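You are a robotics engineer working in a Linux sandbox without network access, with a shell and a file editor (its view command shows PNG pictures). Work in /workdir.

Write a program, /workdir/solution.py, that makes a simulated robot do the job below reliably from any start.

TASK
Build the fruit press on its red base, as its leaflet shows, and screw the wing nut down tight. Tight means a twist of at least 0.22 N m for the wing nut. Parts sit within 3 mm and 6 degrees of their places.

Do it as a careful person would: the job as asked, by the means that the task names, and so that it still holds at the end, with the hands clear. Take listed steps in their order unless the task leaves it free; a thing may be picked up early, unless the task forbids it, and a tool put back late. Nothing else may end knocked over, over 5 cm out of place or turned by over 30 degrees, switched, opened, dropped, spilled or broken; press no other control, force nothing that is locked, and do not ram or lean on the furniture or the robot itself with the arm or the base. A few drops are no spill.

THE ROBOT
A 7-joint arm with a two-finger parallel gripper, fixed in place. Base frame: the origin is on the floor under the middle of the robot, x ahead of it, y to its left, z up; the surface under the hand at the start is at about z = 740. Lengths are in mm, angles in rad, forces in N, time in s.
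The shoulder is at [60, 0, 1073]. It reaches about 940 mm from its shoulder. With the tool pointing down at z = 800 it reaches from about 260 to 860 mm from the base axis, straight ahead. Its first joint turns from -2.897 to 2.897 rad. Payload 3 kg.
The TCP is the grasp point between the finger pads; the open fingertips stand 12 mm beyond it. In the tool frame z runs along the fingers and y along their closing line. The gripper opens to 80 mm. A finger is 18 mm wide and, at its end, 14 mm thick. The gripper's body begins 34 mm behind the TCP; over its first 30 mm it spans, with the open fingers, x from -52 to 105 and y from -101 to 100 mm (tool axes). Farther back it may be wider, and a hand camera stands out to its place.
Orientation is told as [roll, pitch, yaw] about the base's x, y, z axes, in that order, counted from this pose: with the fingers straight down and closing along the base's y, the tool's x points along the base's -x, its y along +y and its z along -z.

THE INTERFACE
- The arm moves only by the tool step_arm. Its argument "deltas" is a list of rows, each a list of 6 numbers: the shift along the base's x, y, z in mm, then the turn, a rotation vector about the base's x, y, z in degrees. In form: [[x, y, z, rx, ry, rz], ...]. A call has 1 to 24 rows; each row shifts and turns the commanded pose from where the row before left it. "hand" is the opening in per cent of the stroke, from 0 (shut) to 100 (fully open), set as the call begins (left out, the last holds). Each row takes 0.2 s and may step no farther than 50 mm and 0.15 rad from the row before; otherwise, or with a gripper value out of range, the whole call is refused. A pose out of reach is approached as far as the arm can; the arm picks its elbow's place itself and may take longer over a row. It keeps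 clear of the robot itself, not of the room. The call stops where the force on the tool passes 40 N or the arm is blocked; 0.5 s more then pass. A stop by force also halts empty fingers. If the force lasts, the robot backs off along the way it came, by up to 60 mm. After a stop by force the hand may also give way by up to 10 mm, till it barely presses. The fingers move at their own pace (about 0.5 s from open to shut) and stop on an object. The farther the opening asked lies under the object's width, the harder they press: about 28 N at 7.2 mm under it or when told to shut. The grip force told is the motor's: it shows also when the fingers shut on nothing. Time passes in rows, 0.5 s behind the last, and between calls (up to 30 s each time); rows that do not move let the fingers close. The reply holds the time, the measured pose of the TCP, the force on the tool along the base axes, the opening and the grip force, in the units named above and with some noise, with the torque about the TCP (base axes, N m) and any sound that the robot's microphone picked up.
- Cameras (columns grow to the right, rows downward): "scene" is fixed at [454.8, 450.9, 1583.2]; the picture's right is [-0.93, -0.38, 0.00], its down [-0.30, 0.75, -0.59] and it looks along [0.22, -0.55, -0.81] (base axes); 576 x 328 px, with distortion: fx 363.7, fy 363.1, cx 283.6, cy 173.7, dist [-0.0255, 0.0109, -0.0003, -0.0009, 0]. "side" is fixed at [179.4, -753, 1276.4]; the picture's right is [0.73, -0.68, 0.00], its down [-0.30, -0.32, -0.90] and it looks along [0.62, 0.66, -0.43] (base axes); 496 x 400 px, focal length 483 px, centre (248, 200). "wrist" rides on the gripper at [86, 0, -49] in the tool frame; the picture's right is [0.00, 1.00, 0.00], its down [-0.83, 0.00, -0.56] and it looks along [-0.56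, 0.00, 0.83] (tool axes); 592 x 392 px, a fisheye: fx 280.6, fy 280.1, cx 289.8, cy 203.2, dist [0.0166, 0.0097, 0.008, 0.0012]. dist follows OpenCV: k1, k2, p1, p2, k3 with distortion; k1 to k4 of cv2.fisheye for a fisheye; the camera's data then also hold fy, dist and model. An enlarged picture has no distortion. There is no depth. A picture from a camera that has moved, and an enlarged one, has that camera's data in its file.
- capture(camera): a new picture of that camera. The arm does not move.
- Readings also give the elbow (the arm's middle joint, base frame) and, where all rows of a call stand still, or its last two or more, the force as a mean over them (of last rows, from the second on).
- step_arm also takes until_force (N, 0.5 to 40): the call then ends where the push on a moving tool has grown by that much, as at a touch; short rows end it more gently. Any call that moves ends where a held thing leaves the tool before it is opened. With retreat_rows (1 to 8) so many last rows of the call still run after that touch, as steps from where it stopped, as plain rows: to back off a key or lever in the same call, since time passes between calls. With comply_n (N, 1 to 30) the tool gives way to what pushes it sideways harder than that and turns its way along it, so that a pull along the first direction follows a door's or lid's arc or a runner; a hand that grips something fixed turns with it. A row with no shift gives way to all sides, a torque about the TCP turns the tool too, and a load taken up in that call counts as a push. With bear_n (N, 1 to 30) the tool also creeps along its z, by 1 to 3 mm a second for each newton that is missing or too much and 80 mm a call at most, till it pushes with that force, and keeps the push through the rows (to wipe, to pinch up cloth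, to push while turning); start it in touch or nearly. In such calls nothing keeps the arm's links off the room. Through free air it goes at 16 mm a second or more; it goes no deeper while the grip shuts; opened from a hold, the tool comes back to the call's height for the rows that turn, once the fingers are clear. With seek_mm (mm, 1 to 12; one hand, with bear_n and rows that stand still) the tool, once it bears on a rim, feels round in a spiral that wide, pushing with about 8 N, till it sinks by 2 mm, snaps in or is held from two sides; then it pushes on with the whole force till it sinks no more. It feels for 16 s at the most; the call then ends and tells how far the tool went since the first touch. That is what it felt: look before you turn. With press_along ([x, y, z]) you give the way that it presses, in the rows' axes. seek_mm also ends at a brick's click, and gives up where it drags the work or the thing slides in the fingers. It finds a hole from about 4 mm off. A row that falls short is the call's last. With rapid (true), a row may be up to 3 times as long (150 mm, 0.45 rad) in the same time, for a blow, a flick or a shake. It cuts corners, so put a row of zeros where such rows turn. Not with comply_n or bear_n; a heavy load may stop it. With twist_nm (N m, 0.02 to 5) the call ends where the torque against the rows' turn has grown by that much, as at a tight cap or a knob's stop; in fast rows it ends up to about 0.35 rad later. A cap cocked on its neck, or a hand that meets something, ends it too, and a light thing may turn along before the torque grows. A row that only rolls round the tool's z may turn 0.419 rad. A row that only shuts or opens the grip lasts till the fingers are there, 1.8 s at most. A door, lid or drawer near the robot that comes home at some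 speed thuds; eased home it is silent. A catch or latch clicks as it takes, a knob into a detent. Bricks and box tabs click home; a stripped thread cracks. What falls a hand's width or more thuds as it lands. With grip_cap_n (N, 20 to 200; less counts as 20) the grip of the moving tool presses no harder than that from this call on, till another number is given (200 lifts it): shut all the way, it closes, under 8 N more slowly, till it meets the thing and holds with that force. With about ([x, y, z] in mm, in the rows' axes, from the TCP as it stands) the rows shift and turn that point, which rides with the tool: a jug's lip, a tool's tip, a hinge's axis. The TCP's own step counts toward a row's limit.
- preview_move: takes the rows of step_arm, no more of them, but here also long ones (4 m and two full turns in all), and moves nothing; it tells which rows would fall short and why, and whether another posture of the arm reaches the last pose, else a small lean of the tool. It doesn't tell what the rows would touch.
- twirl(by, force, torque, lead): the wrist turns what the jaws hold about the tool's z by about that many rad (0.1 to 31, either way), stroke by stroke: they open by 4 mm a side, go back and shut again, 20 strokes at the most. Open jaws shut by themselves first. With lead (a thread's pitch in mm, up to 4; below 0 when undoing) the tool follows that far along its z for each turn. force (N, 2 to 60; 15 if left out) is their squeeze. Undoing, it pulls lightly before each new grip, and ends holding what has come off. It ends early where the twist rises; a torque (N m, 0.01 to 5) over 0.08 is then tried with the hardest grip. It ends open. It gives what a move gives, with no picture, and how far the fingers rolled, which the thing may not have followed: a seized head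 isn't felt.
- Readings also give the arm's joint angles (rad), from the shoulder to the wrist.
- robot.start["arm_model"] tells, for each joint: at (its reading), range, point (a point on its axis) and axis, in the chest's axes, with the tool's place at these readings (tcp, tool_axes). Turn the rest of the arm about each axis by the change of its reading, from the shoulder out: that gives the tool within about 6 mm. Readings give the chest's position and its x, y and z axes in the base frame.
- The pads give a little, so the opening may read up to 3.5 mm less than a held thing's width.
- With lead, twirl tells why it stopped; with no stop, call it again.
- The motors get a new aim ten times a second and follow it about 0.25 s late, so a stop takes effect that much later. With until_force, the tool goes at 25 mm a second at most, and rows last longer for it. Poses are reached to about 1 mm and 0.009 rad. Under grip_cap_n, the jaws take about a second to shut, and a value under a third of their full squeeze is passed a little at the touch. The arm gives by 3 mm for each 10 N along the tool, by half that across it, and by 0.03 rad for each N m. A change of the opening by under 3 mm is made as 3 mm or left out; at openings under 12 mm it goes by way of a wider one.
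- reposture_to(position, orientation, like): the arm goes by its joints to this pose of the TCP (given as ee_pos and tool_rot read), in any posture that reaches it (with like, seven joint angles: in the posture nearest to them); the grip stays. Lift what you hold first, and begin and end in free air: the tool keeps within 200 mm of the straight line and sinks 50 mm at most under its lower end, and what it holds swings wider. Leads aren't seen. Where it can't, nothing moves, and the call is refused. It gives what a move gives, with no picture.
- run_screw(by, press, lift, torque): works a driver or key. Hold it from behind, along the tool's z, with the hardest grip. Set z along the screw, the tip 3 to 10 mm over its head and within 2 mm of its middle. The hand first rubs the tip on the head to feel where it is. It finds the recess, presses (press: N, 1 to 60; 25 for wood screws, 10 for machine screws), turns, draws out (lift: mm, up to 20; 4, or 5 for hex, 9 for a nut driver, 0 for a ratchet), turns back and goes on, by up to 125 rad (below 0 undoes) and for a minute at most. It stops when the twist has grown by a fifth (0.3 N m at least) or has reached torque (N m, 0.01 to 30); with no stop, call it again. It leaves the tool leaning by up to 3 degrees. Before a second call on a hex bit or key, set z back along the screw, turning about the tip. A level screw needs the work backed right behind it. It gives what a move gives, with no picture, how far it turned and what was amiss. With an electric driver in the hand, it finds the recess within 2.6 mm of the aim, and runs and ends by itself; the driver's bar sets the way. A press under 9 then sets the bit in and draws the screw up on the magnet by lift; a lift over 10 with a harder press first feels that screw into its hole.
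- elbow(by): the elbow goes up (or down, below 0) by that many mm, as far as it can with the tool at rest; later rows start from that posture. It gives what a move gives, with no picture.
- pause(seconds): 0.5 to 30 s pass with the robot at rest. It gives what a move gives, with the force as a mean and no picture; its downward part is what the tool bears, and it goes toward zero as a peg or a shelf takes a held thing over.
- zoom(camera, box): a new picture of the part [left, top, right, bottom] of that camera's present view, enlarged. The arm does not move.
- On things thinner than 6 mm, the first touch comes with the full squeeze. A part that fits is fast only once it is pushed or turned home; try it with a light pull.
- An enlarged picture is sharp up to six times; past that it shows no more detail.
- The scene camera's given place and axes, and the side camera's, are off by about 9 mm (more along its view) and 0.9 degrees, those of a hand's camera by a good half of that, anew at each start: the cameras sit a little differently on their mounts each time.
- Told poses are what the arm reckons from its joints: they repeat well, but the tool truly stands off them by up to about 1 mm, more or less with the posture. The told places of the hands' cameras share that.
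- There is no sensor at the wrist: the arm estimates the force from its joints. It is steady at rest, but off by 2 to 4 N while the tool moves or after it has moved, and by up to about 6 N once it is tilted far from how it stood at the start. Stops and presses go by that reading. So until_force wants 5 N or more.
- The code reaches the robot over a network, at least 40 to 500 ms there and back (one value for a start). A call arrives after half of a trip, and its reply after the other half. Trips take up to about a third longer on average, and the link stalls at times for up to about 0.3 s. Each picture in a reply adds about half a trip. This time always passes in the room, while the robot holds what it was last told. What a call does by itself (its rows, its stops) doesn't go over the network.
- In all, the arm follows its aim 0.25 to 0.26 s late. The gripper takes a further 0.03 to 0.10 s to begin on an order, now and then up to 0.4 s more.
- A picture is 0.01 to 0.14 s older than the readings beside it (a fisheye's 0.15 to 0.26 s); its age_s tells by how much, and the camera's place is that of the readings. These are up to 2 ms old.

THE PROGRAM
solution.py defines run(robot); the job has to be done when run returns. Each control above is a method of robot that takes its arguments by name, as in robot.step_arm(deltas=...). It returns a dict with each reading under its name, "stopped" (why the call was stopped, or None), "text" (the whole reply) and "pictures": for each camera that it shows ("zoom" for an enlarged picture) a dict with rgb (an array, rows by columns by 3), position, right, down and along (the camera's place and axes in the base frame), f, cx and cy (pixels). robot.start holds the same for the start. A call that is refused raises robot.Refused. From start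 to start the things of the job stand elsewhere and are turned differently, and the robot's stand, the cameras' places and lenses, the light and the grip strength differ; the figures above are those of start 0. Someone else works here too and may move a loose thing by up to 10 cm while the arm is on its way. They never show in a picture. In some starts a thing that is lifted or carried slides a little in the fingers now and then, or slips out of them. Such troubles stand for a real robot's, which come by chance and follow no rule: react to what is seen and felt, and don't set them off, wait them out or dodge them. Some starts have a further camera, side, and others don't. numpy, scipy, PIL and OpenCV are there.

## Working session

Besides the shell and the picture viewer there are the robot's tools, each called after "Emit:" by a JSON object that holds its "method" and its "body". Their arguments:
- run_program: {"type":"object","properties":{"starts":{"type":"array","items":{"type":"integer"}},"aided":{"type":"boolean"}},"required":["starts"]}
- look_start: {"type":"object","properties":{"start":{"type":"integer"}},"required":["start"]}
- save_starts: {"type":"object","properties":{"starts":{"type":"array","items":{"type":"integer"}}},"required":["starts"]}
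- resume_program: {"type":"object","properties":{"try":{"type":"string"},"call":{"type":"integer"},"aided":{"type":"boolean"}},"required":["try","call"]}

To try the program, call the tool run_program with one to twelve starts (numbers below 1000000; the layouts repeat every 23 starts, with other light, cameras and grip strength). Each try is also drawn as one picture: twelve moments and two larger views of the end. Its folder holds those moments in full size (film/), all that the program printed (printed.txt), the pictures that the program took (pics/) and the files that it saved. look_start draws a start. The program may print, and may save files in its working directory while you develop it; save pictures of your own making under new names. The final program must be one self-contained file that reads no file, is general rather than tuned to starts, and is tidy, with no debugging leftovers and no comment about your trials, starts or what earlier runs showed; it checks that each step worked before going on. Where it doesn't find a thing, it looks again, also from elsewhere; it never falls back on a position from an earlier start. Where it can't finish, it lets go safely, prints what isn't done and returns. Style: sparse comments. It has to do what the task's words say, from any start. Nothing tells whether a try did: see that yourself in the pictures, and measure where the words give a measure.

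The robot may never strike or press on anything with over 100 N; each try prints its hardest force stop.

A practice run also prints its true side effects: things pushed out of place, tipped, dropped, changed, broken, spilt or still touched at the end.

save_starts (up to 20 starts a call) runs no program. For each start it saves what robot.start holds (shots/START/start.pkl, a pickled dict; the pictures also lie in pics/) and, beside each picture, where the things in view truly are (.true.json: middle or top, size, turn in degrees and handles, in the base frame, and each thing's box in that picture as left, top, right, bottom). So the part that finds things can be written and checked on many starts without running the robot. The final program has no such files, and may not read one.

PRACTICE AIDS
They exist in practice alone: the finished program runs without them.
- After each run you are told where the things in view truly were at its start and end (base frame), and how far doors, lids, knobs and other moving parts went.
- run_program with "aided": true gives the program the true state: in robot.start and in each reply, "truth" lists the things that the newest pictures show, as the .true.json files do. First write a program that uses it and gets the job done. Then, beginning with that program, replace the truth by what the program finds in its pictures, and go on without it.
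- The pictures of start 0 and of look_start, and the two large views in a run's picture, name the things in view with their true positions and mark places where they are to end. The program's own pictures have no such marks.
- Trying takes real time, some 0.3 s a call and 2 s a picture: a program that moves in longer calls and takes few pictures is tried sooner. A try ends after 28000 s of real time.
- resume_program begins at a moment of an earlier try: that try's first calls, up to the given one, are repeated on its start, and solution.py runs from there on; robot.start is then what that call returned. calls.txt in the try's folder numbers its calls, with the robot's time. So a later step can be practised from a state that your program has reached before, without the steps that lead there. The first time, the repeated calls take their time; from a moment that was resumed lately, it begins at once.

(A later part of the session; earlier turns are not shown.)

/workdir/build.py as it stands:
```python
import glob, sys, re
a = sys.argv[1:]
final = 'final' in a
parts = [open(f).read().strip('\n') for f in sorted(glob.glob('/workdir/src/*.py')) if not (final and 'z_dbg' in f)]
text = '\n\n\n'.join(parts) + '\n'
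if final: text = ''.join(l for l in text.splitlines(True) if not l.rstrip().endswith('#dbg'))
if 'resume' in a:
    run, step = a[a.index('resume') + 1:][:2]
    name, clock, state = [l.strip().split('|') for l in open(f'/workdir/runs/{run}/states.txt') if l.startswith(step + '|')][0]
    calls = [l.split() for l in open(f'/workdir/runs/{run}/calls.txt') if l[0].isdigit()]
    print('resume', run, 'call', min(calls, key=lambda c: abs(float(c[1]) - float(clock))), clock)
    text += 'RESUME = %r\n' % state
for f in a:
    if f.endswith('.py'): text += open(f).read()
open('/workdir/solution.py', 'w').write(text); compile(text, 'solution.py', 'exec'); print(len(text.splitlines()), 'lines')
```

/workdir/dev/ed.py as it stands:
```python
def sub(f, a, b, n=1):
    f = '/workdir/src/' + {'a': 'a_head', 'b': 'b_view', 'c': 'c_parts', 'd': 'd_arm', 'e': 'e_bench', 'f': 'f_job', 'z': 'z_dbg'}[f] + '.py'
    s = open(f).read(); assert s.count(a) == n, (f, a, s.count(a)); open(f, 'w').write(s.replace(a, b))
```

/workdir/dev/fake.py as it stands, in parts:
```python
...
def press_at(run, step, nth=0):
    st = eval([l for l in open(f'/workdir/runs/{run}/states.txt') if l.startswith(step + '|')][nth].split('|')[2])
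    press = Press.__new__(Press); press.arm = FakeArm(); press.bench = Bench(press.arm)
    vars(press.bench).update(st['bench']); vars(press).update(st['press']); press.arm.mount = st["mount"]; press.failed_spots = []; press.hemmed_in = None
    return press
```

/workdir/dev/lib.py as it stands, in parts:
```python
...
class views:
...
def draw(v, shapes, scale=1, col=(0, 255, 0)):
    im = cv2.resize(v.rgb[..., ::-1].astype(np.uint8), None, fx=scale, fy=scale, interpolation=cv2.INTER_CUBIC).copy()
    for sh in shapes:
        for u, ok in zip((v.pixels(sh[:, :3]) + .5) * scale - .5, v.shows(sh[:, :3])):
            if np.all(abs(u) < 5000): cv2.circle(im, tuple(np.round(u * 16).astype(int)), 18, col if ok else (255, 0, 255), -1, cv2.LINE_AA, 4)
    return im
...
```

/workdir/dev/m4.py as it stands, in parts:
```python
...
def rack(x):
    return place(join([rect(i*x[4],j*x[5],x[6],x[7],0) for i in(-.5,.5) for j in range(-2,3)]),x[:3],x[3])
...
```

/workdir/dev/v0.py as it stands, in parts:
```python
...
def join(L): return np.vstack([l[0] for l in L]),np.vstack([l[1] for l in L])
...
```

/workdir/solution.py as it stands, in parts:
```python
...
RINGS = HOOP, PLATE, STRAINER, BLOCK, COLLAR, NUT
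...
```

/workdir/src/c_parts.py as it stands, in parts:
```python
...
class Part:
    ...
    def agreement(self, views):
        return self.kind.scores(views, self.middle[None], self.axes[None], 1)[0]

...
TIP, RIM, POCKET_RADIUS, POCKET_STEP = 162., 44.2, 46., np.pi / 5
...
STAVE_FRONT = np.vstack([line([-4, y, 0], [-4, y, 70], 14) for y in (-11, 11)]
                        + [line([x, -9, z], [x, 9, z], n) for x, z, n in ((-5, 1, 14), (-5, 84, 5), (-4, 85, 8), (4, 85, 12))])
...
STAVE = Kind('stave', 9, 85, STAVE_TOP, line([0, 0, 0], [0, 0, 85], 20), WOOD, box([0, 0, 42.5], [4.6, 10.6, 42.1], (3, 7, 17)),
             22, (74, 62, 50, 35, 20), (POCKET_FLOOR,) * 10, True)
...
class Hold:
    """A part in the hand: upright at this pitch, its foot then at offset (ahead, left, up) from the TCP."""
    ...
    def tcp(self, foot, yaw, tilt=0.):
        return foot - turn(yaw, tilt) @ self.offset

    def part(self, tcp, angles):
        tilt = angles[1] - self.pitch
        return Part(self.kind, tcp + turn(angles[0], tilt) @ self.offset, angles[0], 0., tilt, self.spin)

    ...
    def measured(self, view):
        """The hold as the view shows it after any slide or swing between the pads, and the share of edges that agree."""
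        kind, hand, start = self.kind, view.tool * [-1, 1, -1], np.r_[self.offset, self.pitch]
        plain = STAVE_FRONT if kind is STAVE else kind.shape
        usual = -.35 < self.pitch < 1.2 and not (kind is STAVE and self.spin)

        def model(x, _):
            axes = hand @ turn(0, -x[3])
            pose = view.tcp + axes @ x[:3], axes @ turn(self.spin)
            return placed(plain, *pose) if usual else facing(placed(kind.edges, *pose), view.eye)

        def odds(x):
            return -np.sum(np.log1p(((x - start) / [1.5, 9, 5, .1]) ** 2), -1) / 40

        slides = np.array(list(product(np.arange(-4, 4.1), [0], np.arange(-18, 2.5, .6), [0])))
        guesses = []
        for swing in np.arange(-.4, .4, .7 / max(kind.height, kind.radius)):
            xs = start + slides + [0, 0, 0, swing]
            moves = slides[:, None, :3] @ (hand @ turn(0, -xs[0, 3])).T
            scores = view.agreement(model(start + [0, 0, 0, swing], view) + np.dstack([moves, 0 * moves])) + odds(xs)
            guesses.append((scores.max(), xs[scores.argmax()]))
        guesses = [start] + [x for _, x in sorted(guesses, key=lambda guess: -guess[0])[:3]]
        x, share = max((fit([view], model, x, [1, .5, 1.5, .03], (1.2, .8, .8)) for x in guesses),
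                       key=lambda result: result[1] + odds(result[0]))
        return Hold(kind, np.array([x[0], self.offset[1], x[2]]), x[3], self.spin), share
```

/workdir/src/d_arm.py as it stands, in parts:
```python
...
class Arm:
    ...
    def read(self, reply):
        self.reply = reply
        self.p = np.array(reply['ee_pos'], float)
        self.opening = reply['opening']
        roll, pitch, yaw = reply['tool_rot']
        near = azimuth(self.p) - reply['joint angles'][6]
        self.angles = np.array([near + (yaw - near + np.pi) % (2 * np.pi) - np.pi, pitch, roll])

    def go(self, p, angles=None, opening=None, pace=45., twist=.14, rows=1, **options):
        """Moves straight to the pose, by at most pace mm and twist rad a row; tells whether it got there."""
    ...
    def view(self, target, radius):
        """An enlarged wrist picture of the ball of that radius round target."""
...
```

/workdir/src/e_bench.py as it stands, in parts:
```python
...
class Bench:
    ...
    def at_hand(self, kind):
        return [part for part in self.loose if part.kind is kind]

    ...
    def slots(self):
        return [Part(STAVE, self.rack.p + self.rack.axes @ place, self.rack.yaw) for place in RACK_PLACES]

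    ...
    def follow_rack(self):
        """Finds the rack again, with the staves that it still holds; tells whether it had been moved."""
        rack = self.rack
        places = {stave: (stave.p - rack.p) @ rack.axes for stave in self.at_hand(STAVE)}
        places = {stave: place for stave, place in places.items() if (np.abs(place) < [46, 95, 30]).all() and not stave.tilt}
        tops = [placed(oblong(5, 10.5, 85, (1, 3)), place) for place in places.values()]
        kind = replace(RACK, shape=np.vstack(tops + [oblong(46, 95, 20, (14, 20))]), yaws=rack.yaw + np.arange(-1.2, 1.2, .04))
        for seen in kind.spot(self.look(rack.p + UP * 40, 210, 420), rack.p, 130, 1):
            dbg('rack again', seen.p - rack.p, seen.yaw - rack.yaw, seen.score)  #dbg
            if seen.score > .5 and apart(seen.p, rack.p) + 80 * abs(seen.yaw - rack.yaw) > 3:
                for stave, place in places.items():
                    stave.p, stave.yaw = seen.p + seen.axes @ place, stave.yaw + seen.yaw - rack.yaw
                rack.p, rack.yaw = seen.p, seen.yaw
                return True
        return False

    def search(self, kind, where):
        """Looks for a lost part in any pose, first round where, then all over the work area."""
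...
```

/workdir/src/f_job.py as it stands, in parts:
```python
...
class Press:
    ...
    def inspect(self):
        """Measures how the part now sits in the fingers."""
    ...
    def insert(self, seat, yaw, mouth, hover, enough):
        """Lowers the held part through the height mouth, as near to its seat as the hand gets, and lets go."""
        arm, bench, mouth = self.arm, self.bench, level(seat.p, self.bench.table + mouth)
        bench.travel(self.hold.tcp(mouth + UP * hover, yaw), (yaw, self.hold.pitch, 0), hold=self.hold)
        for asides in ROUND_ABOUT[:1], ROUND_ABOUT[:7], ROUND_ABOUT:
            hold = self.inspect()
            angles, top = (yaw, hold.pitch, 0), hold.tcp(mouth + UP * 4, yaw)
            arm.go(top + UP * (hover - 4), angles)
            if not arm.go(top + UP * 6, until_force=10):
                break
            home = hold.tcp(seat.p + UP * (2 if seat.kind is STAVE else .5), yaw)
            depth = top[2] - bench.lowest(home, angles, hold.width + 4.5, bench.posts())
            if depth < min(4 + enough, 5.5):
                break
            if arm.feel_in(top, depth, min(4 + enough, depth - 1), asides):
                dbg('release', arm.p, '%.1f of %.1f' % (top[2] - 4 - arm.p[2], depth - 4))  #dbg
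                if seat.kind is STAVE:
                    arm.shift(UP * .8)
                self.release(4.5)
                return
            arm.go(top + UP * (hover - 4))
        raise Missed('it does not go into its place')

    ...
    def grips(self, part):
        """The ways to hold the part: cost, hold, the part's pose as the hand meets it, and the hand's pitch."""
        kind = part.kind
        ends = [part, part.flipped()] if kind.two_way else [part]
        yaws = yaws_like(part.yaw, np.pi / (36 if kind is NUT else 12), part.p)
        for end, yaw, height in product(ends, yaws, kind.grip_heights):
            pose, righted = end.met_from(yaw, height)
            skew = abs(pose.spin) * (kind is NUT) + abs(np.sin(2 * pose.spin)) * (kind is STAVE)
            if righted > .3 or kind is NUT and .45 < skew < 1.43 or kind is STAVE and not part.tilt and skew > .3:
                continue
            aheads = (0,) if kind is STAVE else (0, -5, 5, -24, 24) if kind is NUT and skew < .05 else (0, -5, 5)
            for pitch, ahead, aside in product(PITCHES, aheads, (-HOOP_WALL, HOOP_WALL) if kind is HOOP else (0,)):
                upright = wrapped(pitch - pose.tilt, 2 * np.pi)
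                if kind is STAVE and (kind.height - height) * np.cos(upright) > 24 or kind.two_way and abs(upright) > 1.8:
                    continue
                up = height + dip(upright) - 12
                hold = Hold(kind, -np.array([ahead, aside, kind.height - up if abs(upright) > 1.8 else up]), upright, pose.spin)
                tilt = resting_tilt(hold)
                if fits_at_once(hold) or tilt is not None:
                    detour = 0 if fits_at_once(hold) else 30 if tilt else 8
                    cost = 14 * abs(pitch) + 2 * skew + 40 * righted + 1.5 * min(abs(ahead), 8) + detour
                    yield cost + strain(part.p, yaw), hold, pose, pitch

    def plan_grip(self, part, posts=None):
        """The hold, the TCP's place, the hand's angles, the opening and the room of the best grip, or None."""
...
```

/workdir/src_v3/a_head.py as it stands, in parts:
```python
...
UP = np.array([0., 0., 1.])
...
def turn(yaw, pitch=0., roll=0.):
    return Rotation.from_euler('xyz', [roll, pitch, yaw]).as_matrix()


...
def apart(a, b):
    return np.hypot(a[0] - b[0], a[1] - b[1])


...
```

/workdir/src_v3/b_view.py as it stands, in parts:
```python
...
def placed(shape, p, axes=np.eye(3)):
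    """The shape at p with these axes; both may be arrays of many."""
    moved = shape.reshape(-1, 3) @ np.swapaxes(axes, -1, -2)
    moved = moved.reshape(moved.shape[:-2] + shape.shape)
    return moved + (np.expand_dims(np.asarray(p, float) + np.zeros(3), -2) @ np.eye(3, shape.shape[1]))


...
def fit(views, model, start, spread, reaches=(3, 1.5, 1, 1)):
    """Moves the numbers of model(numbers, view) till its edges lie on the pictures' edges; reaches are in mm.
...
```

```bash
cd /workdir; cat > dev/t_held.py <<'EOF'
exec(open('/workdir/dev/lib.py').read())
import re, os
def cases():
    out = []
    for run in sorted(glob.glob('/workdir/runs/04[0-4]_*') + glob.glob('/workdir/runs/03[5-9]_*')):
        if not os.path.exists(run + '/log.txt') or not os.path.exists(run + '/views.pkl'): continue
        lines = [l for l in open(run + '/log.txt') if 'preview' not in l]
        cal = [l for l in lines if 'calibrated' in l]
        if not cal: continue
        table = float(cal[-1].split('calibrated [')[1].split()[2])
        for a, b in zip(lines, lines[1:]):
            if 'last look [' in a and 'held stave' in b:
                i = int(b[1:].split()[0]); d = re.search(r'held stave \[(.*)\] (\S+) deg (\S+)', b)
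                out.append((run, i, table, np.array(d[1].split(), float), float(d[2]), float(d[3])))
    return out
def load(case, cache={}):
    run, i, table = case[:3]
    if run not in cache: cache[run] = views(run)
    v = cache[run][i]
    return v, Hold(STAVE, np.array([0, 0, table + RIM + 70 - v.d['tcp'][2]]), v.d['angles'][1])
if __name__ == '__main__':
    C = cases(); print(len(C))
    D = np.array([[*c[3], c[4], c[5]] for c in C])
    print('share quantiles', np.quantile(D[:, 4], [0, .02, .1, .5, .9]))
    for c in C:
        if abs(c[3][2]) > 1.5 or abs(c[4]) > 2: print(c[0][-12:], c[1], c[3], c[4], c[5])
EOF
python3 dev/t_held.py
```

```text
406
share quantiles [0.73 0.82 0.87 0.94 1.  ]
/035_start18 38 [-0.05  0.   -2.9 ] 0.0 0.97
s/035_start2 35 [-0.16  0.   -1.72] -0.1 0.97
/035_start20 59 [-0.13  0.   -2.19] -0.1 1.0
/038_start23 41 [-1.    0.   -3.15] 2.0 0.84
/038_start24 42 [-1.77  0.   -1.69] 0.7 0.93
/038_start29 35 [-0.2   0.   -1.96] -0.2 1.0
/038_start29 45 [ 0.8   0.   -2.32] -0.1 1.0
/038_start29 72 [ 1.56  0.   -3.38] -0.6 0.99
/038_start32 34 [ 1.12  0.   -2.89] -0.6 1.0
/038_start32 46 [-0.4   0.   -2.01] 0.3 0.99
/038_start32 49 [-0.76  0.   -1.85] 0.2 0.97
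/038_start32 52 [ 0.85  0.   -4.07] -0.3 1.0
/038_start34 45 [-0.73  0.   -2.15] 0.3 0.96
/039_start13 88 [ 1.35  0.   -3.54] -0.7 0.93
/039_start13 103 [-0.54  0.   -2.15] 0.4 0.96
/039_start18 43 [ 1.11  0.   -3.39] -0.6 0.96
/043_start14 34 [-2.12  0.    1.55] 0.7 0.94
/043_start16 140 [ 1.71  0.   -3.47] -0.8 0.88
/043_start16 165 [ 1.17  0.   -4.17] -0.4 0.99
/043_start18 186 [ 1.09  0.   -3.49] -0.4 1.0
/044_start37 62 [-2.06  0.    1.6 ] -0.0 0.88
/044_start38 313 [ 1.07  0.   -3.03] -0.3 0.96
/044_start38 331 [ 0.74  0.   -3.53] -0.6 0.96
/044_start46 40 [-1.1   0.   -2.48] 1.9 0.84
/044_start46 43 [ 1.68  0.   -2.62] -16.1 0.84
/044_start48 23 [-0.15  0.   -4.78] 0.6 0.9
/044_start48 29 [-0.41  0.   -2.53] 0.4 1.0
/044_start48 32 [-0.89  0.   -3.49] 0.3 0.99
/044_start57 50 [-0.25  0.   -1.83] -0.1 0.94
```

```bash
cd /workdir; cat > /tmp/v5.py <<'EOF'
__name__ = 'x'
exec(open('/workdir/dev/t_held.py').read())
C = cases()
want = [('038_start23', 41), ('043_start14', 34), ('044_start37', 62), ('044_start46', 40), ('044_start48', 23), ('038_start24', 42), ('044_start38', 313), ('043_start16', 140)]
ims = []
for c in C:
    if (c[0].split('/')[-1], c[1]) in want:
        v, h0 = load(c)
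        h, share = h0.measured(v)
        print(c[0][-12:], c[1], h.offset - h0.offset, h.pitch - h0.pitch, share)
        pt = h.part(v.d['tcp'], v.d['angles'])
        im = draw(v, [placed(STAVE_FRONT, pt.p, pt.axes)])
        n = im.shape[0]
        ims.append(cv2.resize(im[int(.2 * n):int(.95 * n), int(.35 * n):int(.68 * n)], (230, 522)))
cv2.imwrite('/tmp/m.png', np.hstack(ims))
EOF
python3 /tmp/v5.py
```

```text
/038_start23 41 [ 0.51  0.   -4.32] 0.01653417433212144 0.8059701492537313
/038_start24 42 [-1.84  0.   -1.42] 0.012889747236985525 0.9104477611940298
/043_start14 34 [-1.89  0.    1.98] 0.012486168621507138 0.9230769230769231
/043_start16 140 [-0.5   0.   -1.95] 0.009037482264511256 0.9850746268656716
/044_start37 62 [-1.34  0.    0.82] -0.007661380931178519 0.8805970149253731
/044_start38 313 [ 0.69  0.   -3.07] -0.006238773224472543 0.9552238805970149
/044_start46 40 [-0.59  0.   -2.53] 0.036140317171450345 0.835820895522388
/044_start48 23 [-0.22  0.   -4.9 ] 0.008238920110633874 0.8805970149253731
```

View /tmp/m.png

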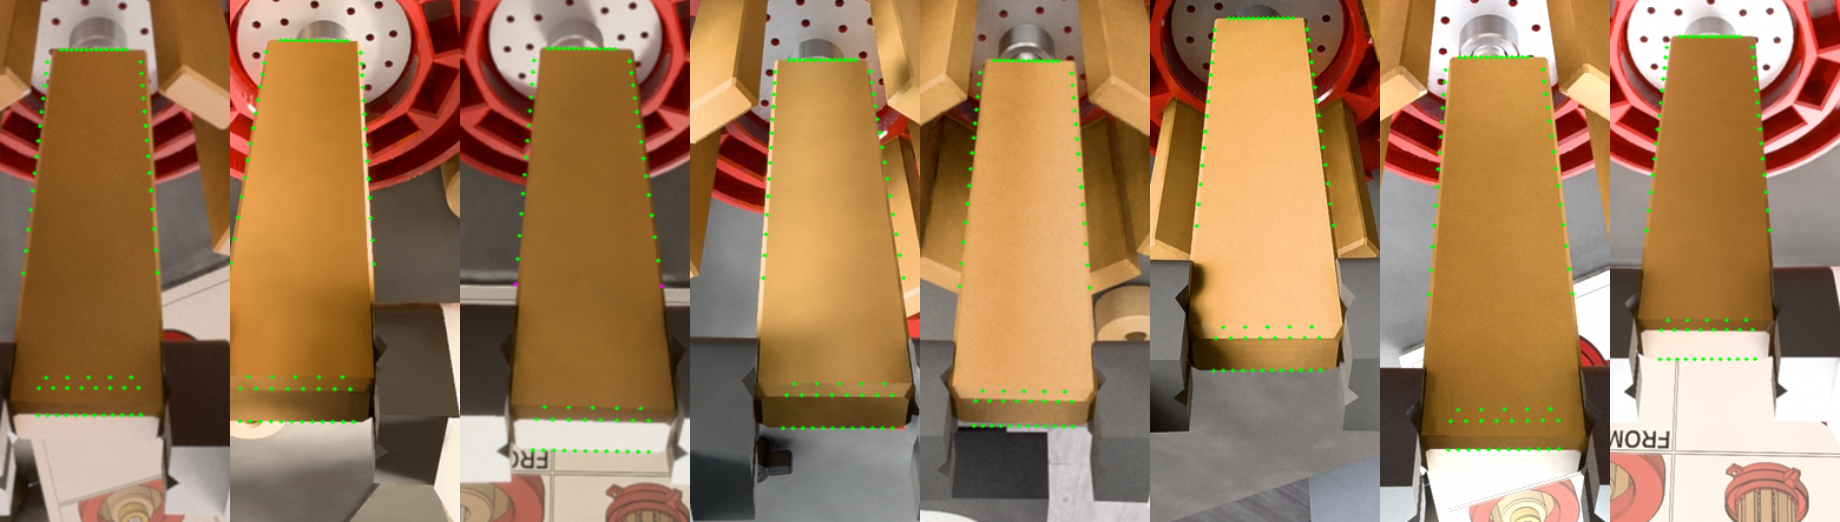

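```bash
cd /workdir; cat > /tmp/v6.py <<'EOF'
__name__ = 'x'
exec(open('/workdir/dev/t_held.py').read())
C = cases()
def measured(self, view, variant):
    kind, hand, start = self.kind, view.tool * [-1, 1, -1], np.r_[self.offset, self.pitch, 0]
    plain = STAVE_FRONT
    def model(x, _):
        axes = hand @ turn(0, -x[3], x[4])
        pose = view.tcp + axes @ x[:3], axes @ turn(self.spin)
        return placed(plain, *pose)
    def odds(x):
        return -np.sum(np.log1p(((x - start) / [1.5, 9, 5, .1, 9]) ** 2), -1) / 40
    slides = np.array(list(product(np.arange(-4, 4.1), (-.7, 0, .7), np.arange(-18, 2.5, .6), [0], [0])))
    guesses = []
    for swing in np.arange(-.4, .4, .7 / max(kind.height, kind.radius)):
        xs = start + slides + [0, 0, 0, swing, 0]
        moves = slides[:, None, :3] @ (hand @ turn(0, -xs[0, 3])).T
        scores = view.agreement(model(start + [0, 0, 0, swing, 0], view) + np.dstack([moves, 0 * moves])) + odds(xs)
        guesses.append((scores.max(), xs[scores.argmax()]))
    guesses = [start] + [x for _, x in sorted(guesses, key=lambda guess: -guess[0])[:3]]
    res = [fit([view], model, x, [1, .5, 1.5, .03, .015], (1.2, .8, .8)) for x in guesses]
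    return [(x - start, share, float(view.agreement(model(x, view)[None])[0]), odds(x)) for x, share in res]
import sys
k = int(sys.argv[1])
out = {}
for n, c in enumerate(C):
    if n % 2 == k:
        v, h0 = load(c)
        out[n] = (c, measured(h0, v, 0))
pickle.dump(out, open('/tmp/held%d.pkl' % k, 'wb'))
EOF
time (OMP_NUM_THREADS=1 python3 /tmp/v6.py 0 & OMP_NUM_THREADS=1 python3 /tmp/v6.py 1; wait)
cat > /tmp/v7.py <<'EOF'
import pickle, numpy as np
np.set_printoptions(precision=2, suppress=True, linewidth=220)
R = {**pickle.load(open('/tmp/held0.pkl','rb')), **pickle.load(open('/tmp/held1.pkl','rb'))}
for name, key in ('share', lambda r: r[1] + r[3]), ('both', lambda r: (r[1] + r[2]) / 2 + r[3]):
    print(name)
    B = []
    for n in sorted(R):
        c, res = R[n]; b = max(res, key=key); B.append([*b[0], b[1], b[2]])
        if abs(b[0][2] - c[3][2]) > 1.6 or abs(57.3 * b[0][3] - c[4]) > 1.5: print('  ', c[0][-12:], c[1], c[3], c[4], '->', b[0], round(b[1], 2), round(b[2], 2))
    print(np.quantile(B, [0, .02, .1, .5, .9, .98, 1], axis=0).round(3))
EOF
python3 /tmp/v7.py
```

```text
share
   /037_start19 65 [-1.24  0.    0.8 ] 0.0 -> [-0.91 -0.56 -1.09 -0.    0.  ] 0.97 0.92
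   /044_start46 43 [ 1.68  0.   -2.62] -16.1 -> [-1.15 -0.19  1.59  0.    0.02] 0.87 0.6
[[-2.25 -0.95 -4.94 -0.02 -0.01  0.84  0.6 ]
 [-1.49 -0.7  -3.45 -0.02 -0.01  0.89  0.68]
 [-1.06 -0.53 -1.08 -0.01 -0.    0.93  0.78]
 [-0.33 -0.08  0.39  0.    0.01  0.98  0.87]
 [ 1.25  0.29  1.1   0.01  0.02  1.    0.91]
 [ 1.73  0.67  1.43  0.01  0.02  1.    0.94]
 [ 2.18  0.92  1.59  0.03  0.03  1.    0.96]]
both
   /037_start19 65 [-1.24  0.    0.8 ] 0.0 -> [-0.91 -0.56 -1.09 -0.    0.  ] 0.97 0.92
   /044_start46 43 [ 1.68  0.   -2.62] -16.1 -> [-1.15 -0.19  1.59  0.    0.02] 0.87 0.6
[[-2.25 -0.95 -4.94 -0.02 -0.01  0.84  0.6 ]
 [-1.49 -0.7  -3.45 -0.02 -0.01  0.88  0.68]
 [-1.02 -0.54 -1.08 -0.01 -0.    0.93  0.78]
 [-0.32 -0.09  0.38  0.    0.01  0.98  0.87]
 [ 1.22  0.3   1.11  0.01  0.02  1.    0.91]
 [ 1.73  0.67  1.43  0.01  0.02  1.    0.94]
 [ 2.18  0.92  1.59  0.03  0.03  1.    0.96]]
real	2m10.937s
user	4m12.765s
sys	0m1.260s
```

```bash
cd /workdir; cat > /tmp/v8.py <<'EOF'
import pickle, numpy as np, collections
np.set_printoptions(precision=2, suppress=True, linewidth=220)
R = {**pickle.load(open('/tmp/held0.pkl','rb')), **pickle.load(open('/tmp/held1.pkl','rb'))}
per = collections.defaultdict(list); T = []
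for n in sorted(R):
    c, res = R[n]; b = max(res, key=lambda r: r[1] + r[3])
    lines = [l for l in open(c[0] + '/log.txt') if l.startswith('[%d ' % c[1])]
    t = any('touched' in l for l in lines)
    lat = b[0][1] + 87 * b[0][4]
    per[c[0][-11:]].append('%.1f%s' % (lat, '*' * t)); T.append((lat, t))
for k, v in per.items(): print(k, ' '.join(v))
T = np.array(T)
for lo, hi in (-9, 0), (0, .5), (.5, 1), (1, 1.5), (1.5, 2), (2, 9):
    s = (T[:, 0] > lo) & (T[:, 0] <= hi); print(lo, hi, s.sum(), T[s, 1].mean().round(2))
EOF
python3 /tmp/v8.py | tail -32
```

```text
038_start33 1.4 1.1 1.1* 0.5 1.1* 0.8 0.6 0.1 1.2 0.5
038_start34 1.2 0.6 0.7* 0.3 0.6 0.7* 0.1 -0.2 0.9 -0.2
039_start12 -1.0 0.8 0.2 1.0* 1.4 0.2 0.0 0.1 0.8
039_start13 1.5* 1.2 0.1 -0.5 1.6 -0.2 0.1
039_start14 1.9 1.2 -0.1 0.2 1.0 -0.0 0.7 -0.7 0.1 0.9 0.3
039_start16 0.4 1.5
039_start17 0.5 0.8*
039_start18 0.4 -0.3 1.4 -0.3 0.9 1.4* -0.1 1.0* -0.0 -0.2
043_start12 0.4 1.4 0.7 -1.3 0.5 1.2 -0.0 0.5 0.9* -0.3 -1.0 0.5 -0.6
043_start13 1.1 0.9* 0.4 0.2 0.6 -0.0 1.1 0.7 0.8 0.6
043_start14 1.5 0.4 -0.3 0.1 0.8 0.4 0.4
043_start16 1.1 0.2 0.6 0.5 0.7 -0.0 -0.3 1.5* -0.1
043_start17 1.5 0.8 1.2 0.7 1.8* 1.2 1.6 -0.6 1.2 1.1
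043_start18 1.4 0.5 1.2 0.1 1.3 0.4 0.9 0.7 0.4 -0.1 0.4
044_start35 -1.0 1.2 0.4 1.1 1.4 0.7 -0.1 1.2 1.4 0.9
044_start36 1.3 0.8 0.5 0.3 0.6 0.4* 0.8 0.1 -0.2 0.2
044_start37 1.6* 0.7* 1.1 0.9 1.2 1.1* 0.1 -0.0 0.9 1.0
044_start38 1.4 1.1 0.2 -0.2 1.2 1.2 1.1 -1.1 0.8 0.2
044_start39 1.3 0.7 0.7* 0.4 1.3 0.9 0.6 -0.3 -0.3 0.4 0.0 -0.2 0.3 -0.1 -0.3 -0.2
044_start41 1.5 1.2* 0.8 0.5 0.9 0.9 -0.7 1.5 0.9
044_start43 1.7 0.6 0.3 0.4 0.6* 1.2 1.0 0.4 1.1 0.4
044_start45 0.7 1.4 1.9 1.0 0.5 0.4 0.7 0.3 1.0 0.3
044_start46 0.9 0.6 1.1 1.1 1.7 1.5 1.4 -0.4 0.4 0.5 0.7
044_start48 1.1 1.5 -0.0 -0.3 0.9 0.1 1.2 0.8 0.7 -0.3
044_start50 2.1* 1.1 1.1* 0.4* 1.4* 1.3 1.0 0.1 0.3 -0.2
044_start57 1.2 1.2* 1.4 0.8 1.1 1.0 -0.3 -0.4 -0.1 0.4
-9 0 69 0.0
0 0.5 86 0.02
0.5 1 96 0.11
1 1.5 124 0.12
1.5 2 28 0.29
2 9 3 0.33
```

```bash
cd /workdir; cat > /tmp/e3.py <<'EOF'
exec(open('/workdir/dev/ed.py').read())
sub('c', "np.r_[self.offset, self.pitch]\n", "np.r_[self.offset, self.pitch, 0]\n")
sub('c', "axes = hand @ turn(0, -x[3])\n", "axes = hand @ turn(0, -x[3], x[4])\n")
sub('c', "[1.5, 9, 5, .1])", "[1.5, 9, 5, .1, 9])")
sub('c', "slides = np.array(list(product(np.arange(-4, 4.1), [0], np.arange(-18, 2.5, .6), [0])))", "slides = np.array(list(product(np.arange(-4, 4.1), (-.7, 0, .7), np.arange(-18, 2.5, .6))))")
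sub('c', """            xs = start + slides + [0, 0, 0, swing]
            moves = slides[:, None, :3] @ (hand @ turn(0, -xs[0, 3])).T
            scores = view.agreement(model(start + [0, 0, 0, swing], view) + np.dstack([moves, 0 * moves])) + odds(xs)
""", """            swung = start + [0, 0, 0, swing, 0]
            xs = swung + slides @ np.eye(3, 5)
            scores = view.agreement(placed(model(swung, view), slides @ (hand @ turn(0, -swung[3])).T)) + odds(xs)
""")
sub('c', "[1, .5, 1.5, .03], (1.2", "[1, .5, 1.5, .03, .015], (1.2")
sub('c', "        return Hold(kind, np.array([x[0], self.offset[1], x[2]]), x[3], self.spin), share",
 "        left = x[1] - x[2] * x[4] if kind is STAVE else self.offset[1]\n        return Hold(kind, np.array([x[0], left, x[2]]), x[3], self.spin), share")
sub('f', """            hold = self.inspect()
            angles, top = (yaw, hold.pitch, 0), hold.tcp(mouth + UP * 4, yaw)
            arm.go(top + UP * (hover - 4), angles)
""", """            before, hold = self.hold, self.inspect()
            angles, top = (yaw, hold.pitch, 0), hold.tcp(mouth + UP * 4, yaw)
            arm.go(top + UP * (hover - 4), angles)
            if abs(hold.pitch - before.pitch) > .06:
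                continue
""")
EOF
python3 /tmp/e3.py; cat > /tmp/v9.py <<'EOF'
__name__ = 'x'
exec(open('/workdir/dev/t_held.py').read())
R = {**pickle.load(open('/tmp/held0.pkl','rb')), **pickle.load(open('/tmp/held1.pkl','rb'))}
for n in list(sorted(R))[::40] + [n for n in R if R[n][0][0].endswith('044_start46')][5:8]:
    c, res = R[n]; b = max(res, key=lambda r: r[1] + r[3])
    v, h0 = load(c); t = time.time(); h, share = h0.measured(v)
    h2, share2 = h.measured(v)
    print(c[0][-11:], c[1], 'ref %.2f' % (b[0][1] + 87 * b[0][4]), h.offset - h0.offset, '%.3f' % (h.pitch - h0.pitch), round(share, 2), 'again', h2.offset - h.offset, '%.1fs' % (time.time() - t))
EOF
python3 /tmp/v9.py; cat dev/t_hold.py | head -30
```

```text
035_start18 32 ref 0.62 [-0.09  0.59  0.45] 0.006 1.0 again [-0.01  0.    0.01] 1.2s
037_start19 38 ref 1.29 [-0.57  1.19  1.31] 0.001 1.0 again [ 0.15 -0.01 -0.08] 1.3s
038_start25 23 ref 1.56 [-0.79  1.48  0.54] 0.008 0.97 again [ 0.18  0.03 -0.1 ] 1.2s
038_start29 26 ref 1.84 [0.42 1.74 0.48] -0.002 0.95 again [ 1.17  0.14 -0.66] 1.2s
038_start33 28 ref 1.14 [-1.38  1.05  0.79] 0.007 0.99 again [ 0.11 -0.   -0.04] 1.1s
039_start14 334 ref -0.02 [ 1.56 -0.03 -0.88] -0.023 0.92 again [-0.09  0.    0.04] 1.2s
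043_start13 54 ref 0.67 [ 1.6   0.69 -0.16] -0.012 0.96 again [ 0.06 -0.   -0.03] 1.2s
044_start35 23 ref -1.01 [-0.65 -0.95  0.89] -0.004 1.0 again [-0.2   0.01  0.12] 1.3s
044_start39 25 ref 1.27 [0.04 1.2  0.6 ] 0.003 0.97 again [-0.13 -0.03  0.07] 1.3s
044_start45 38 ref 0.43 [ 0.3   0.42 -0.29] -0.001 0.96 again [-1.29  0.01  0.81] 1.2s
044_start57 38 ref 1.11 [-1.19  1.02  0.86] 0.008 1.0 again [-0.03 -0.09  0.03] 1.2s
044_start46 25 ref 0.94 [-0.49  0.87  1.07] 0.003 0.97 again [ 0.08 -0.01 -0.04] 1.3s
044_start46 31 ref 1.11 [-0.87  1.04  0.85] 0.011 1.0 again [ 0.02 -0.01 -0.01] 1.3s
044_start46 37 ref 1.69 [-1.29  1.58  1.12] 0.001 0.98 again [-0.07 -0.    0.03] 1.4s
UPTO='d'
exec(open('dev/lib.py').read())
import re
KN={k.name:k for k in RINGS}
ims=[]; R={}
for run in sorted(glob.glob('runs/02[0-3]_start*')):
    try: V=views(run)
    except Exception: continue
    for l in open(run+'/log.txt'):
        m=re.match(r'\[(\d+) \d+\] held (.*?) \[(.*?)\] (\S+) deg (\S+)',l)
        if not m or m.group(2)=='stave': continue
        kind=KN[m.group(2)]; v=V[int(m.group(1))]; a=v.d['angles']
        rel=(v.d['target']-v.tcp)@turn(a[0]); y=round(rel[1]/46.5)*46.5
        h=Hold(kind,np.array([0,y,-(kind.grip_heights[0]+dip(a[1])-12)]),a[1]); o=[]
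        for FULL in (0,1):
            g,share=h.measured(v); o+=[*(g.offset-h.offset)[::2],57.3*(g.pitch-h.pitch),share]
            if abs(g.offset-h.offset).max()>2.3:
                sh=facing(g.part(v.tcp,a).edges,v.eye); ims.append(draw(v,[sh[sh[:,3:].any(1)]],.8)); print(run,m.group(1),kind.name,FULL)
        R.setdefault(kind.name,[]).append(o+[a[1]])
for k,r in R.items(): print(k); print(np.array(r))
mont(ims[:12],'pics/a.png',4,1)
```

```bash
cd /workdir; cat > /tmp/v10.py <<'EOF'
exec(open('/workdir/dev/lib.py').read())
import re, collections
old = {}
src = open('/workdir/solution.py').read()
O = {}; exec(compile(src, 'old', 'exec'), O)
KN = {k.name: k for k in RINGS}; KO = {k.name: k for k in O['RINGS']}
R = collections.defaultdict(list)
for run in sorted(glob.glob('runs/04[34]_start*')):
    V = views(run)
    for l in open(run + '/log.txt'):
        m = re.match(r'\[(\d+) \d+\] held (.*?) \[(.*?)\] (\S+) deg (\S+)', l)
        if not m or m.group(2) == 'stave' or 'thing' in l: continue
        kind = KN[m.group(2)]; v = V[int(m.group(1))]; a = v.d['angles']
        rel = (v.d['target'] - v.tcp) @ turn(a[0]); off = rel - UP * kind.height / 2
        if abs(a[1]) > .7: continue
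        g, share = Hold(kind, off, a[1]).measured(v); g0, share0 = O['Hold'](KO[kind.name], off, a[1]).measured(v)
        d = [*(g.offset - g0.offset)[::2], 57.3 * (g.pitch - g0.pitch), share - share0]
        R[kind.name].append(d)
        if np.abs(d[:2]).max() > 1 or abs(d[2]) > 2: print(run[-11:], m.group(1), kind.name, 'new', g.offset - off, round(57.3 * (g.pitch - a[1]), 1), round(share, 2), 'old', g0.offset - off, round(57.3 * (g0.pitch - a[1]), 1), round(share0, 2))
for k, r in R.items(): print(k, len(r), np.mean(r, 0), np.std(r, 0))
EOF
python3 /tmp/v10.py; grep -v preview runs/044_start36/log.txt | grep -A45 "MISSED stave 9" | head -70 | cut -c1-190
```

```text
043_start13 103 top hoop new [-1.    0.   -0.11] 0.3 0.79 old [ 0.38  0.   -0.08] -0.2 0.77
043_start16 245 wing nut new [0.27 0.   0.12] 0.6 0.84 old [ 1.5   0.   -0.46] 1.1 0.88
044_start37 68 top hoop new [-0.72  0.    0.09] 0.8 0.8 old [0.65 0.   0.31] 0.3 0.77
044_start45 56 top hoop new [-0.74  0.    0.13] 0.6 0.86 old [0.42 0.   0.44] 0.1 0.8
044_start48 67 top hoop new [-0.66  0.   -0.45] 0.7 0.81 old [ 0.55  0.   -0.42] 0.2 0.8
044_start57 20 wing nut new [0.65 0.   0.68] 0.3 0.85 old [ 4.3   0.   -1.34] 1.4 0.74
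044_start57 22 strainer new [-0.81  0.   -8.06] 1.9 0.82 old [ 0.53  0.   -9.09] 2.1 0.85
pressing plate 18 [-0.01  0.   -0.02 -0.  ] [0.01 0.01 0.03 0.01]
top hoop 15 [-0.41  0.04  0.16  0.01] [0.56 0.22 0.22 0.02]
pressing block 31 [ 0.01 -0.   -0.01 -0.  ] [0.1  0.05 0.06 0.01]
wing nut 16 [-0.42  0.22 -0.16  0.01] [0.92 0.51 0.33 0.03]
thrust collar 15 [-0.09  0.06 -0.06 -0.  ] [0.17 0.1  0.11 0.  ]
strainer 16 [-0.04  0.02  0.08  0.  ] [0.35 0.28 0.26 0.01]
[47 432] MISSED stave 9 it slipped out of the fingers
[55 484] examined stave [730.16 112.52 797.78] [([729.7, 112.2, 794.2], 0.17, 0.82), ([729.7, 112.5, 795.8], 0.18, 0.77), ([729.7, 113.9, 803.8], 0.19, 0.66)]
[55 484] found stave [729.83 104.95 752.28] 1.5865423558696643 0.1716837611451916 1.4886801627467336 0.8200869246050043
[55 484] grip stave 18.2 [  0.    -0.   -63.01] -0.12 [729.75 115.63 814.37] [0.8 0.  0. ] 37.82 5.86
[56 498] last look stave [0.36 0.16] 0.69 0.85
[56 498] set down [595.22 280.12 802.81] [ 0.48 -0.12  0.  ] 0.0
[57 515] held stave [-2.76  0.    1.42] -2.7 deg 0.92
[57 515] down at 2.3021683925758225 [592.87 278.62 739.72]
[57 515] stave [733.54 144.03 745.82] [-0.1  0.   0. ] pocket 5.03 1.88
[58 529] last look [-0.   -1.62  0.  ] 0.62
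[58 529] MISSED stave 9 the fingers did not shut on it
[66 575] examined stave [753.62 136.34 790.5 ] [([752.5, 136.4, 789.1], 0.01, 0.69), ([750.7, 136.2, 799.7], 0.06, 0.66), ([751.5, 136.4, 804.8], 0.01, 0.62)]
[66 575] found stave [752.89 136.25 746.57] -0.7822412771049531 0.0 0.0 0.6854870326532749
[66 575] stave [592.87 278.62 740.12] [-1.09  0.    0.  ] pocket 5.03 1.88
[67 584] last look [ 0.47 -1.58  0.  ] 0.44
[68 588] rack again [-21.71  30.8    0.  ] -0.7148257412435677 0.77511406
[68 588] MISSED stave 9 it is not where it was seen
[68 588] stave [592.87 278.62 740.12] [2.05 0.   0.  ] pocket 5.03 1.88
[69 595] last look [-0.71 -1.83  0.  ] 0.47
[70 600] rack again [0.01 0.01 0.  ] -5.59114943019523e-05 0.75308335
[70 600] MISSED stave 9 it is not where it was seen
[74 619] unwind [2.29, -0.38, -1.833, 1.943, -0.349, 1.107, -1.187]
[74 619] repostured [ 473.6   -74.9  1140.3    -0.18    0.      0.  ] [-0.295, -0.436, 0.099, 2.337, 0.047, 1.239, -0.044]
[78 649] examined stave [598.21 281.66 782.18] [([597.9, 281.3, 781.9], 0.0, 0.83), ([598.0, 281.4, 781.9], 0.0, 0.81), ([598.0, 280.9, 778.6], 0.0, 0.75)]
[78 649] found stave [597.88 281.4  740.12] 5.183959203316515 0.0 0.0 0.8261865659364804
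[78 649] stave [597.88 281.4  740.12] [2.04 0.   0.  ] pocket 5.03 1.88
[79 655] last look [-0.36 -0.4   0.  ] 0.94
[80 669] held stave [-0.31  0.    0.25] 0.0 deg 0.99
[80 669] release [ 624.  -142.7  867.3] 5.1 of 4.6
[81 681] seat stave 0.83
[81 681] grip stave 10.8 [  0.     0.   -75.55] -0.2 [761.83 118.23 822.12] [ 0.07 -0.2   0.  ] 26.0 9.77
[82 691] last look stave [4.37 4.1 ] 0.49 0.4
[82 691] MISSED stave 10 the hand touched something on its way down
[90 736] examined stave [752.32 136.78 788.32] [([751.8, 136.5, 792.4], 0.02, 0.75), ([751.5, 136.4, 794.7], 0.06, 0.74), ([751.7, 136.5, 791.4], 0.0, 0.74)]
[90 736] found stave [751.07 136.31 749.9 ] -3.9724156639996147 0.0 0.0 0.7548228352512772
[90 736] grip stave 14.5 [  0.     0.   -76.72] -0.45 [751.07 136.31 826.62] [ 0.74 -0.45  0.  ] 26.0 13.78
[91 743] last look stave [-2.63 -2.5 ] 0.66 0.62
[91 743] set down [595.22 280.12 816.72] [-0.57 -0.45  0.  ] 0.0
[92 762] held stave [-0.65  0.    0.37] 1.0 deg 0.98
[92 762] down at 5.252107711840154 [594.62 280.43 739.72]
[92 762] stave [594.62 280.43 740.12] [1.01 0.   0.  ] pocket 0.0 3.14
[93 776] last look [-0.57 -4.69  0.  ] 0.88
[94 792] held stave [0.09 0.   0.19] -0.0 deg 0.97
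[94 792] release [656.9 -99.2 869.7] 2.6 of 4.5
[95 804] seat stave 0.85
[95 804] grip pressing plate 0.0 [  0.   0. -26.] 0.0 [ 712.71 -248.69  766.12] [-0.26  0.    0.  ] 46 20.0
[96 817] last look pressing plate [-0.45 -0.64] 0.72 0.9
[97 833] held pressing plate [-0.09  0.    0.34] 0.2 deg 0.91
[97 833] release [610.5 -99.6 868.9] 59.1 of 58.6
[98 848] seat pressing plate 0.56
[98 848] grip top hoop 0.0 [  0.   46.5 -17. ] 0.0 [520.67  65.99 757.12] [0.26 0.   0.  ] 36 11.26
[99 855] last look top hoop [-0.84 -0.6 ] 0.8 0.75
[100 869] held top hoop [0.01 0.   0.07] 0.2 deg 0.83
[100 869] release [ 601.7 -145.2  870.3] 0.9 of 0.9
[101 882] seat top hoop 0.98
[101 882] grip pressing block 0.0 [  0.   0. -19.] 0.0 [467.04 -97.55 759.12] [-0.26  0.    0.  ] 64 20.0
[102 888] last look pressing block [-2.   -1.85] 0.83 0.73
[103 903] held pressing block [0.   0.   0.43] 0.2 deg 0.93
[103 903] release [609.9 -99.6 872.3] 48.7 of 47.6
[104 916] seat pressing block 0.69
[104 916] grip pressing block 10.0 [  0.     0.   -21.99] 0.6 [ 739.11 -488.25  762.11] [2.62 0.6  0.  ] 64 8.66
[105 929] last look pressing block [-0.79 -1.29] 0.79 0.69
[106 949] held pressing block [0.4  0.   0.44] 0.2 deg 0.73
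[106 949] release [610.3 -99.5 875.6] 47.5 of 46.7
[107 964] seat pressing block 0.6
[107 964] grip thrust collar 0.0 [  0.   0. -14.] 0.0 [ 660.05 -387.1   754.12] [-0.53  0.    0.  ] 46 20.0
```

```bash
cd /workdir; ls runs/044_start36 | head -20; cat > /tmp/v11.py <<'EOF'
exec(open('/workdir/dev/lib.py').read())
V = views('/workdir/runs/044_start36')
ims = [cv2.resize(draw(V[i], []), (380, 380)) for i in (47, 48, 52, 56, 58, 59, 63, 68)]
cv2.imwrite('/tmp/m.png', np.vstack([np.hstack(ims[:4]), np.hstack(ims[4:])]))
EOF
python3 /tmp/v11.py; awk '$1>430 && $1<540' runs/044_start36/moves.txt | sed 's/ elb .*J \[[^]]*\]//' | grep "heard\|stopped" | cut -c1-260; grep "rack \[" runs/044_start36/log.txt
```

```text
calls.txt
film
film.png
log.txt
moves.txt
pics
printed.txt
solution.py
states.txt
views.pkl
439.5 2 [-0.3 -0.1 72.9 -0.   0.   0. ] {} -> [729.4 104.5 861.4] [-0.1 -0.  -0. ] F [-1.4, 0.2, -0.2] [-0.12, -0.15, -0.03] op 0.0 ['stopped in row 1: the held thing left the tool; the commanded pose is now the measured one']
520.3 11 [ -0.   -0.  -30.1   0.    0.    0. ] {'until_force': 7} -> [595.7 280.1 803.4] [ 0.49 -0.17 -0.01] F [0.0, -0.7, 1.8] [-0.06, 0.08, 0.15] op 9.4 ['stopped in row 11: the force on the tool changed by as much as was asked; the commanded po']
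[18 97] rack [702.84  70.8  740.12] 3.0384824390939835 0.6823487
```

View /tmp/m.png

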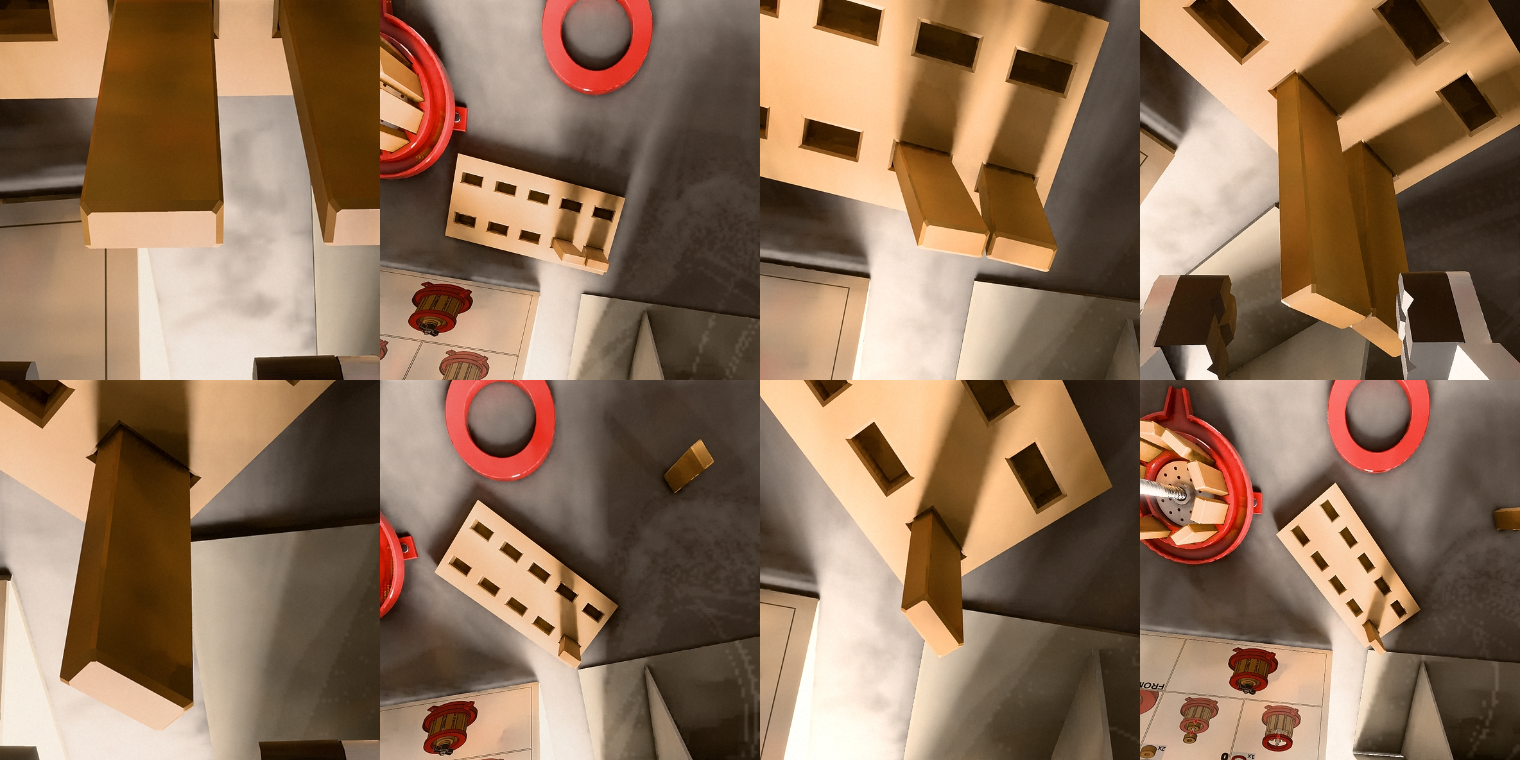

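```bash
cd /workdir; cat > /tmp/e4.py <<'EOF'
exec(open('/workdir/dev/ed.py').read())
sub('f', "kind is STAVE and not part.tilt and skew > .3:", "kind is STAVE and part.tilt < .4 and skew > .3:")
sub('e', """        places = {stave: (stave.p - rack.p) @ rack.axes for stave in self.at_hand(STAVE)}
        places = {stave: place for stave, place in places.items() if (np.abs(place) < [46, 95, 30]).all() and not stave.tilt}
""", """        places = {stave: (stave.p - rack.p) @ rack.axes for stave, slot in product(self.at_hand(STAVE), self.slots())
                  if apart(stave.p, slot.p) < 6 and not stave.tilt}
""")
EOF
python3 /tmp/e4.py; cat dev/fake.py | head -40; grep -c "" runs/044_start36/states.txt; cut -c1-30 runs/044_start36/states.txt | sed -n 8,16p
```

```text
exec(open('/workdir/dev/lib.py').read())
class FakeArm:
    p = np.array([500., 0, 1000]); angles = np.zeros(3); opening = 80; aim = np.r_[p, angles]
    def could_go(self, stops): return True
def press_at(run, step, nth=0):
    st = eval([l for l in open(f'/workdir/runs/{run}/states.txt') if l.startswith(step + '|')][nth].split('|')[2])
    press = Press.__new__(Press); press.arm = FakeArm(); press.bench = Bench(press.arm)
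    vars(press.bench).update(st['bench']); vars(press).update(st['press']); press.arm.mount = st["mount"]; press.failed_spots = []; press.hemmed_in = None
    return press
32
stave 6|308.7|{'bench': {'tabl
stave 7|360.4|{'bench': {'tabl
stave 8|392.3|{'bench': {'tabl
stave 9|427.6|{'bench': {'tabl
stave 9|440.5|{'bench': {'tabl
stave 9|488.0|{'bench': {'tabl
stave 9|506.2|{'bench': {'tabl
stave 9|525.4|{'bench': {'tabl
stave 9|535.7|{'bench': {'tabl
```

```bash
cd /workdir; cat > /tmp/v12.py <<'EOF'
exec(open('/workdir/dev/fake.py').read())
press = press_at('044_start36', 'stave 9', 2); press.bench.leeway = 0.
for s in press.bench.at_hand(STAVE):
    print(s.p, s.tilt, s.spin)
    g = press.plan_grip(s); print(g and g[0].spin)
EOF
python3 /tmp/v12.py; python3 build.py
```

```text
[733.54 144.03 745.82] 0.0 0.0
None
[729.83 104.95 752.28] 0.1716837611451916 1.4886801627467336
None
1721 lines
```

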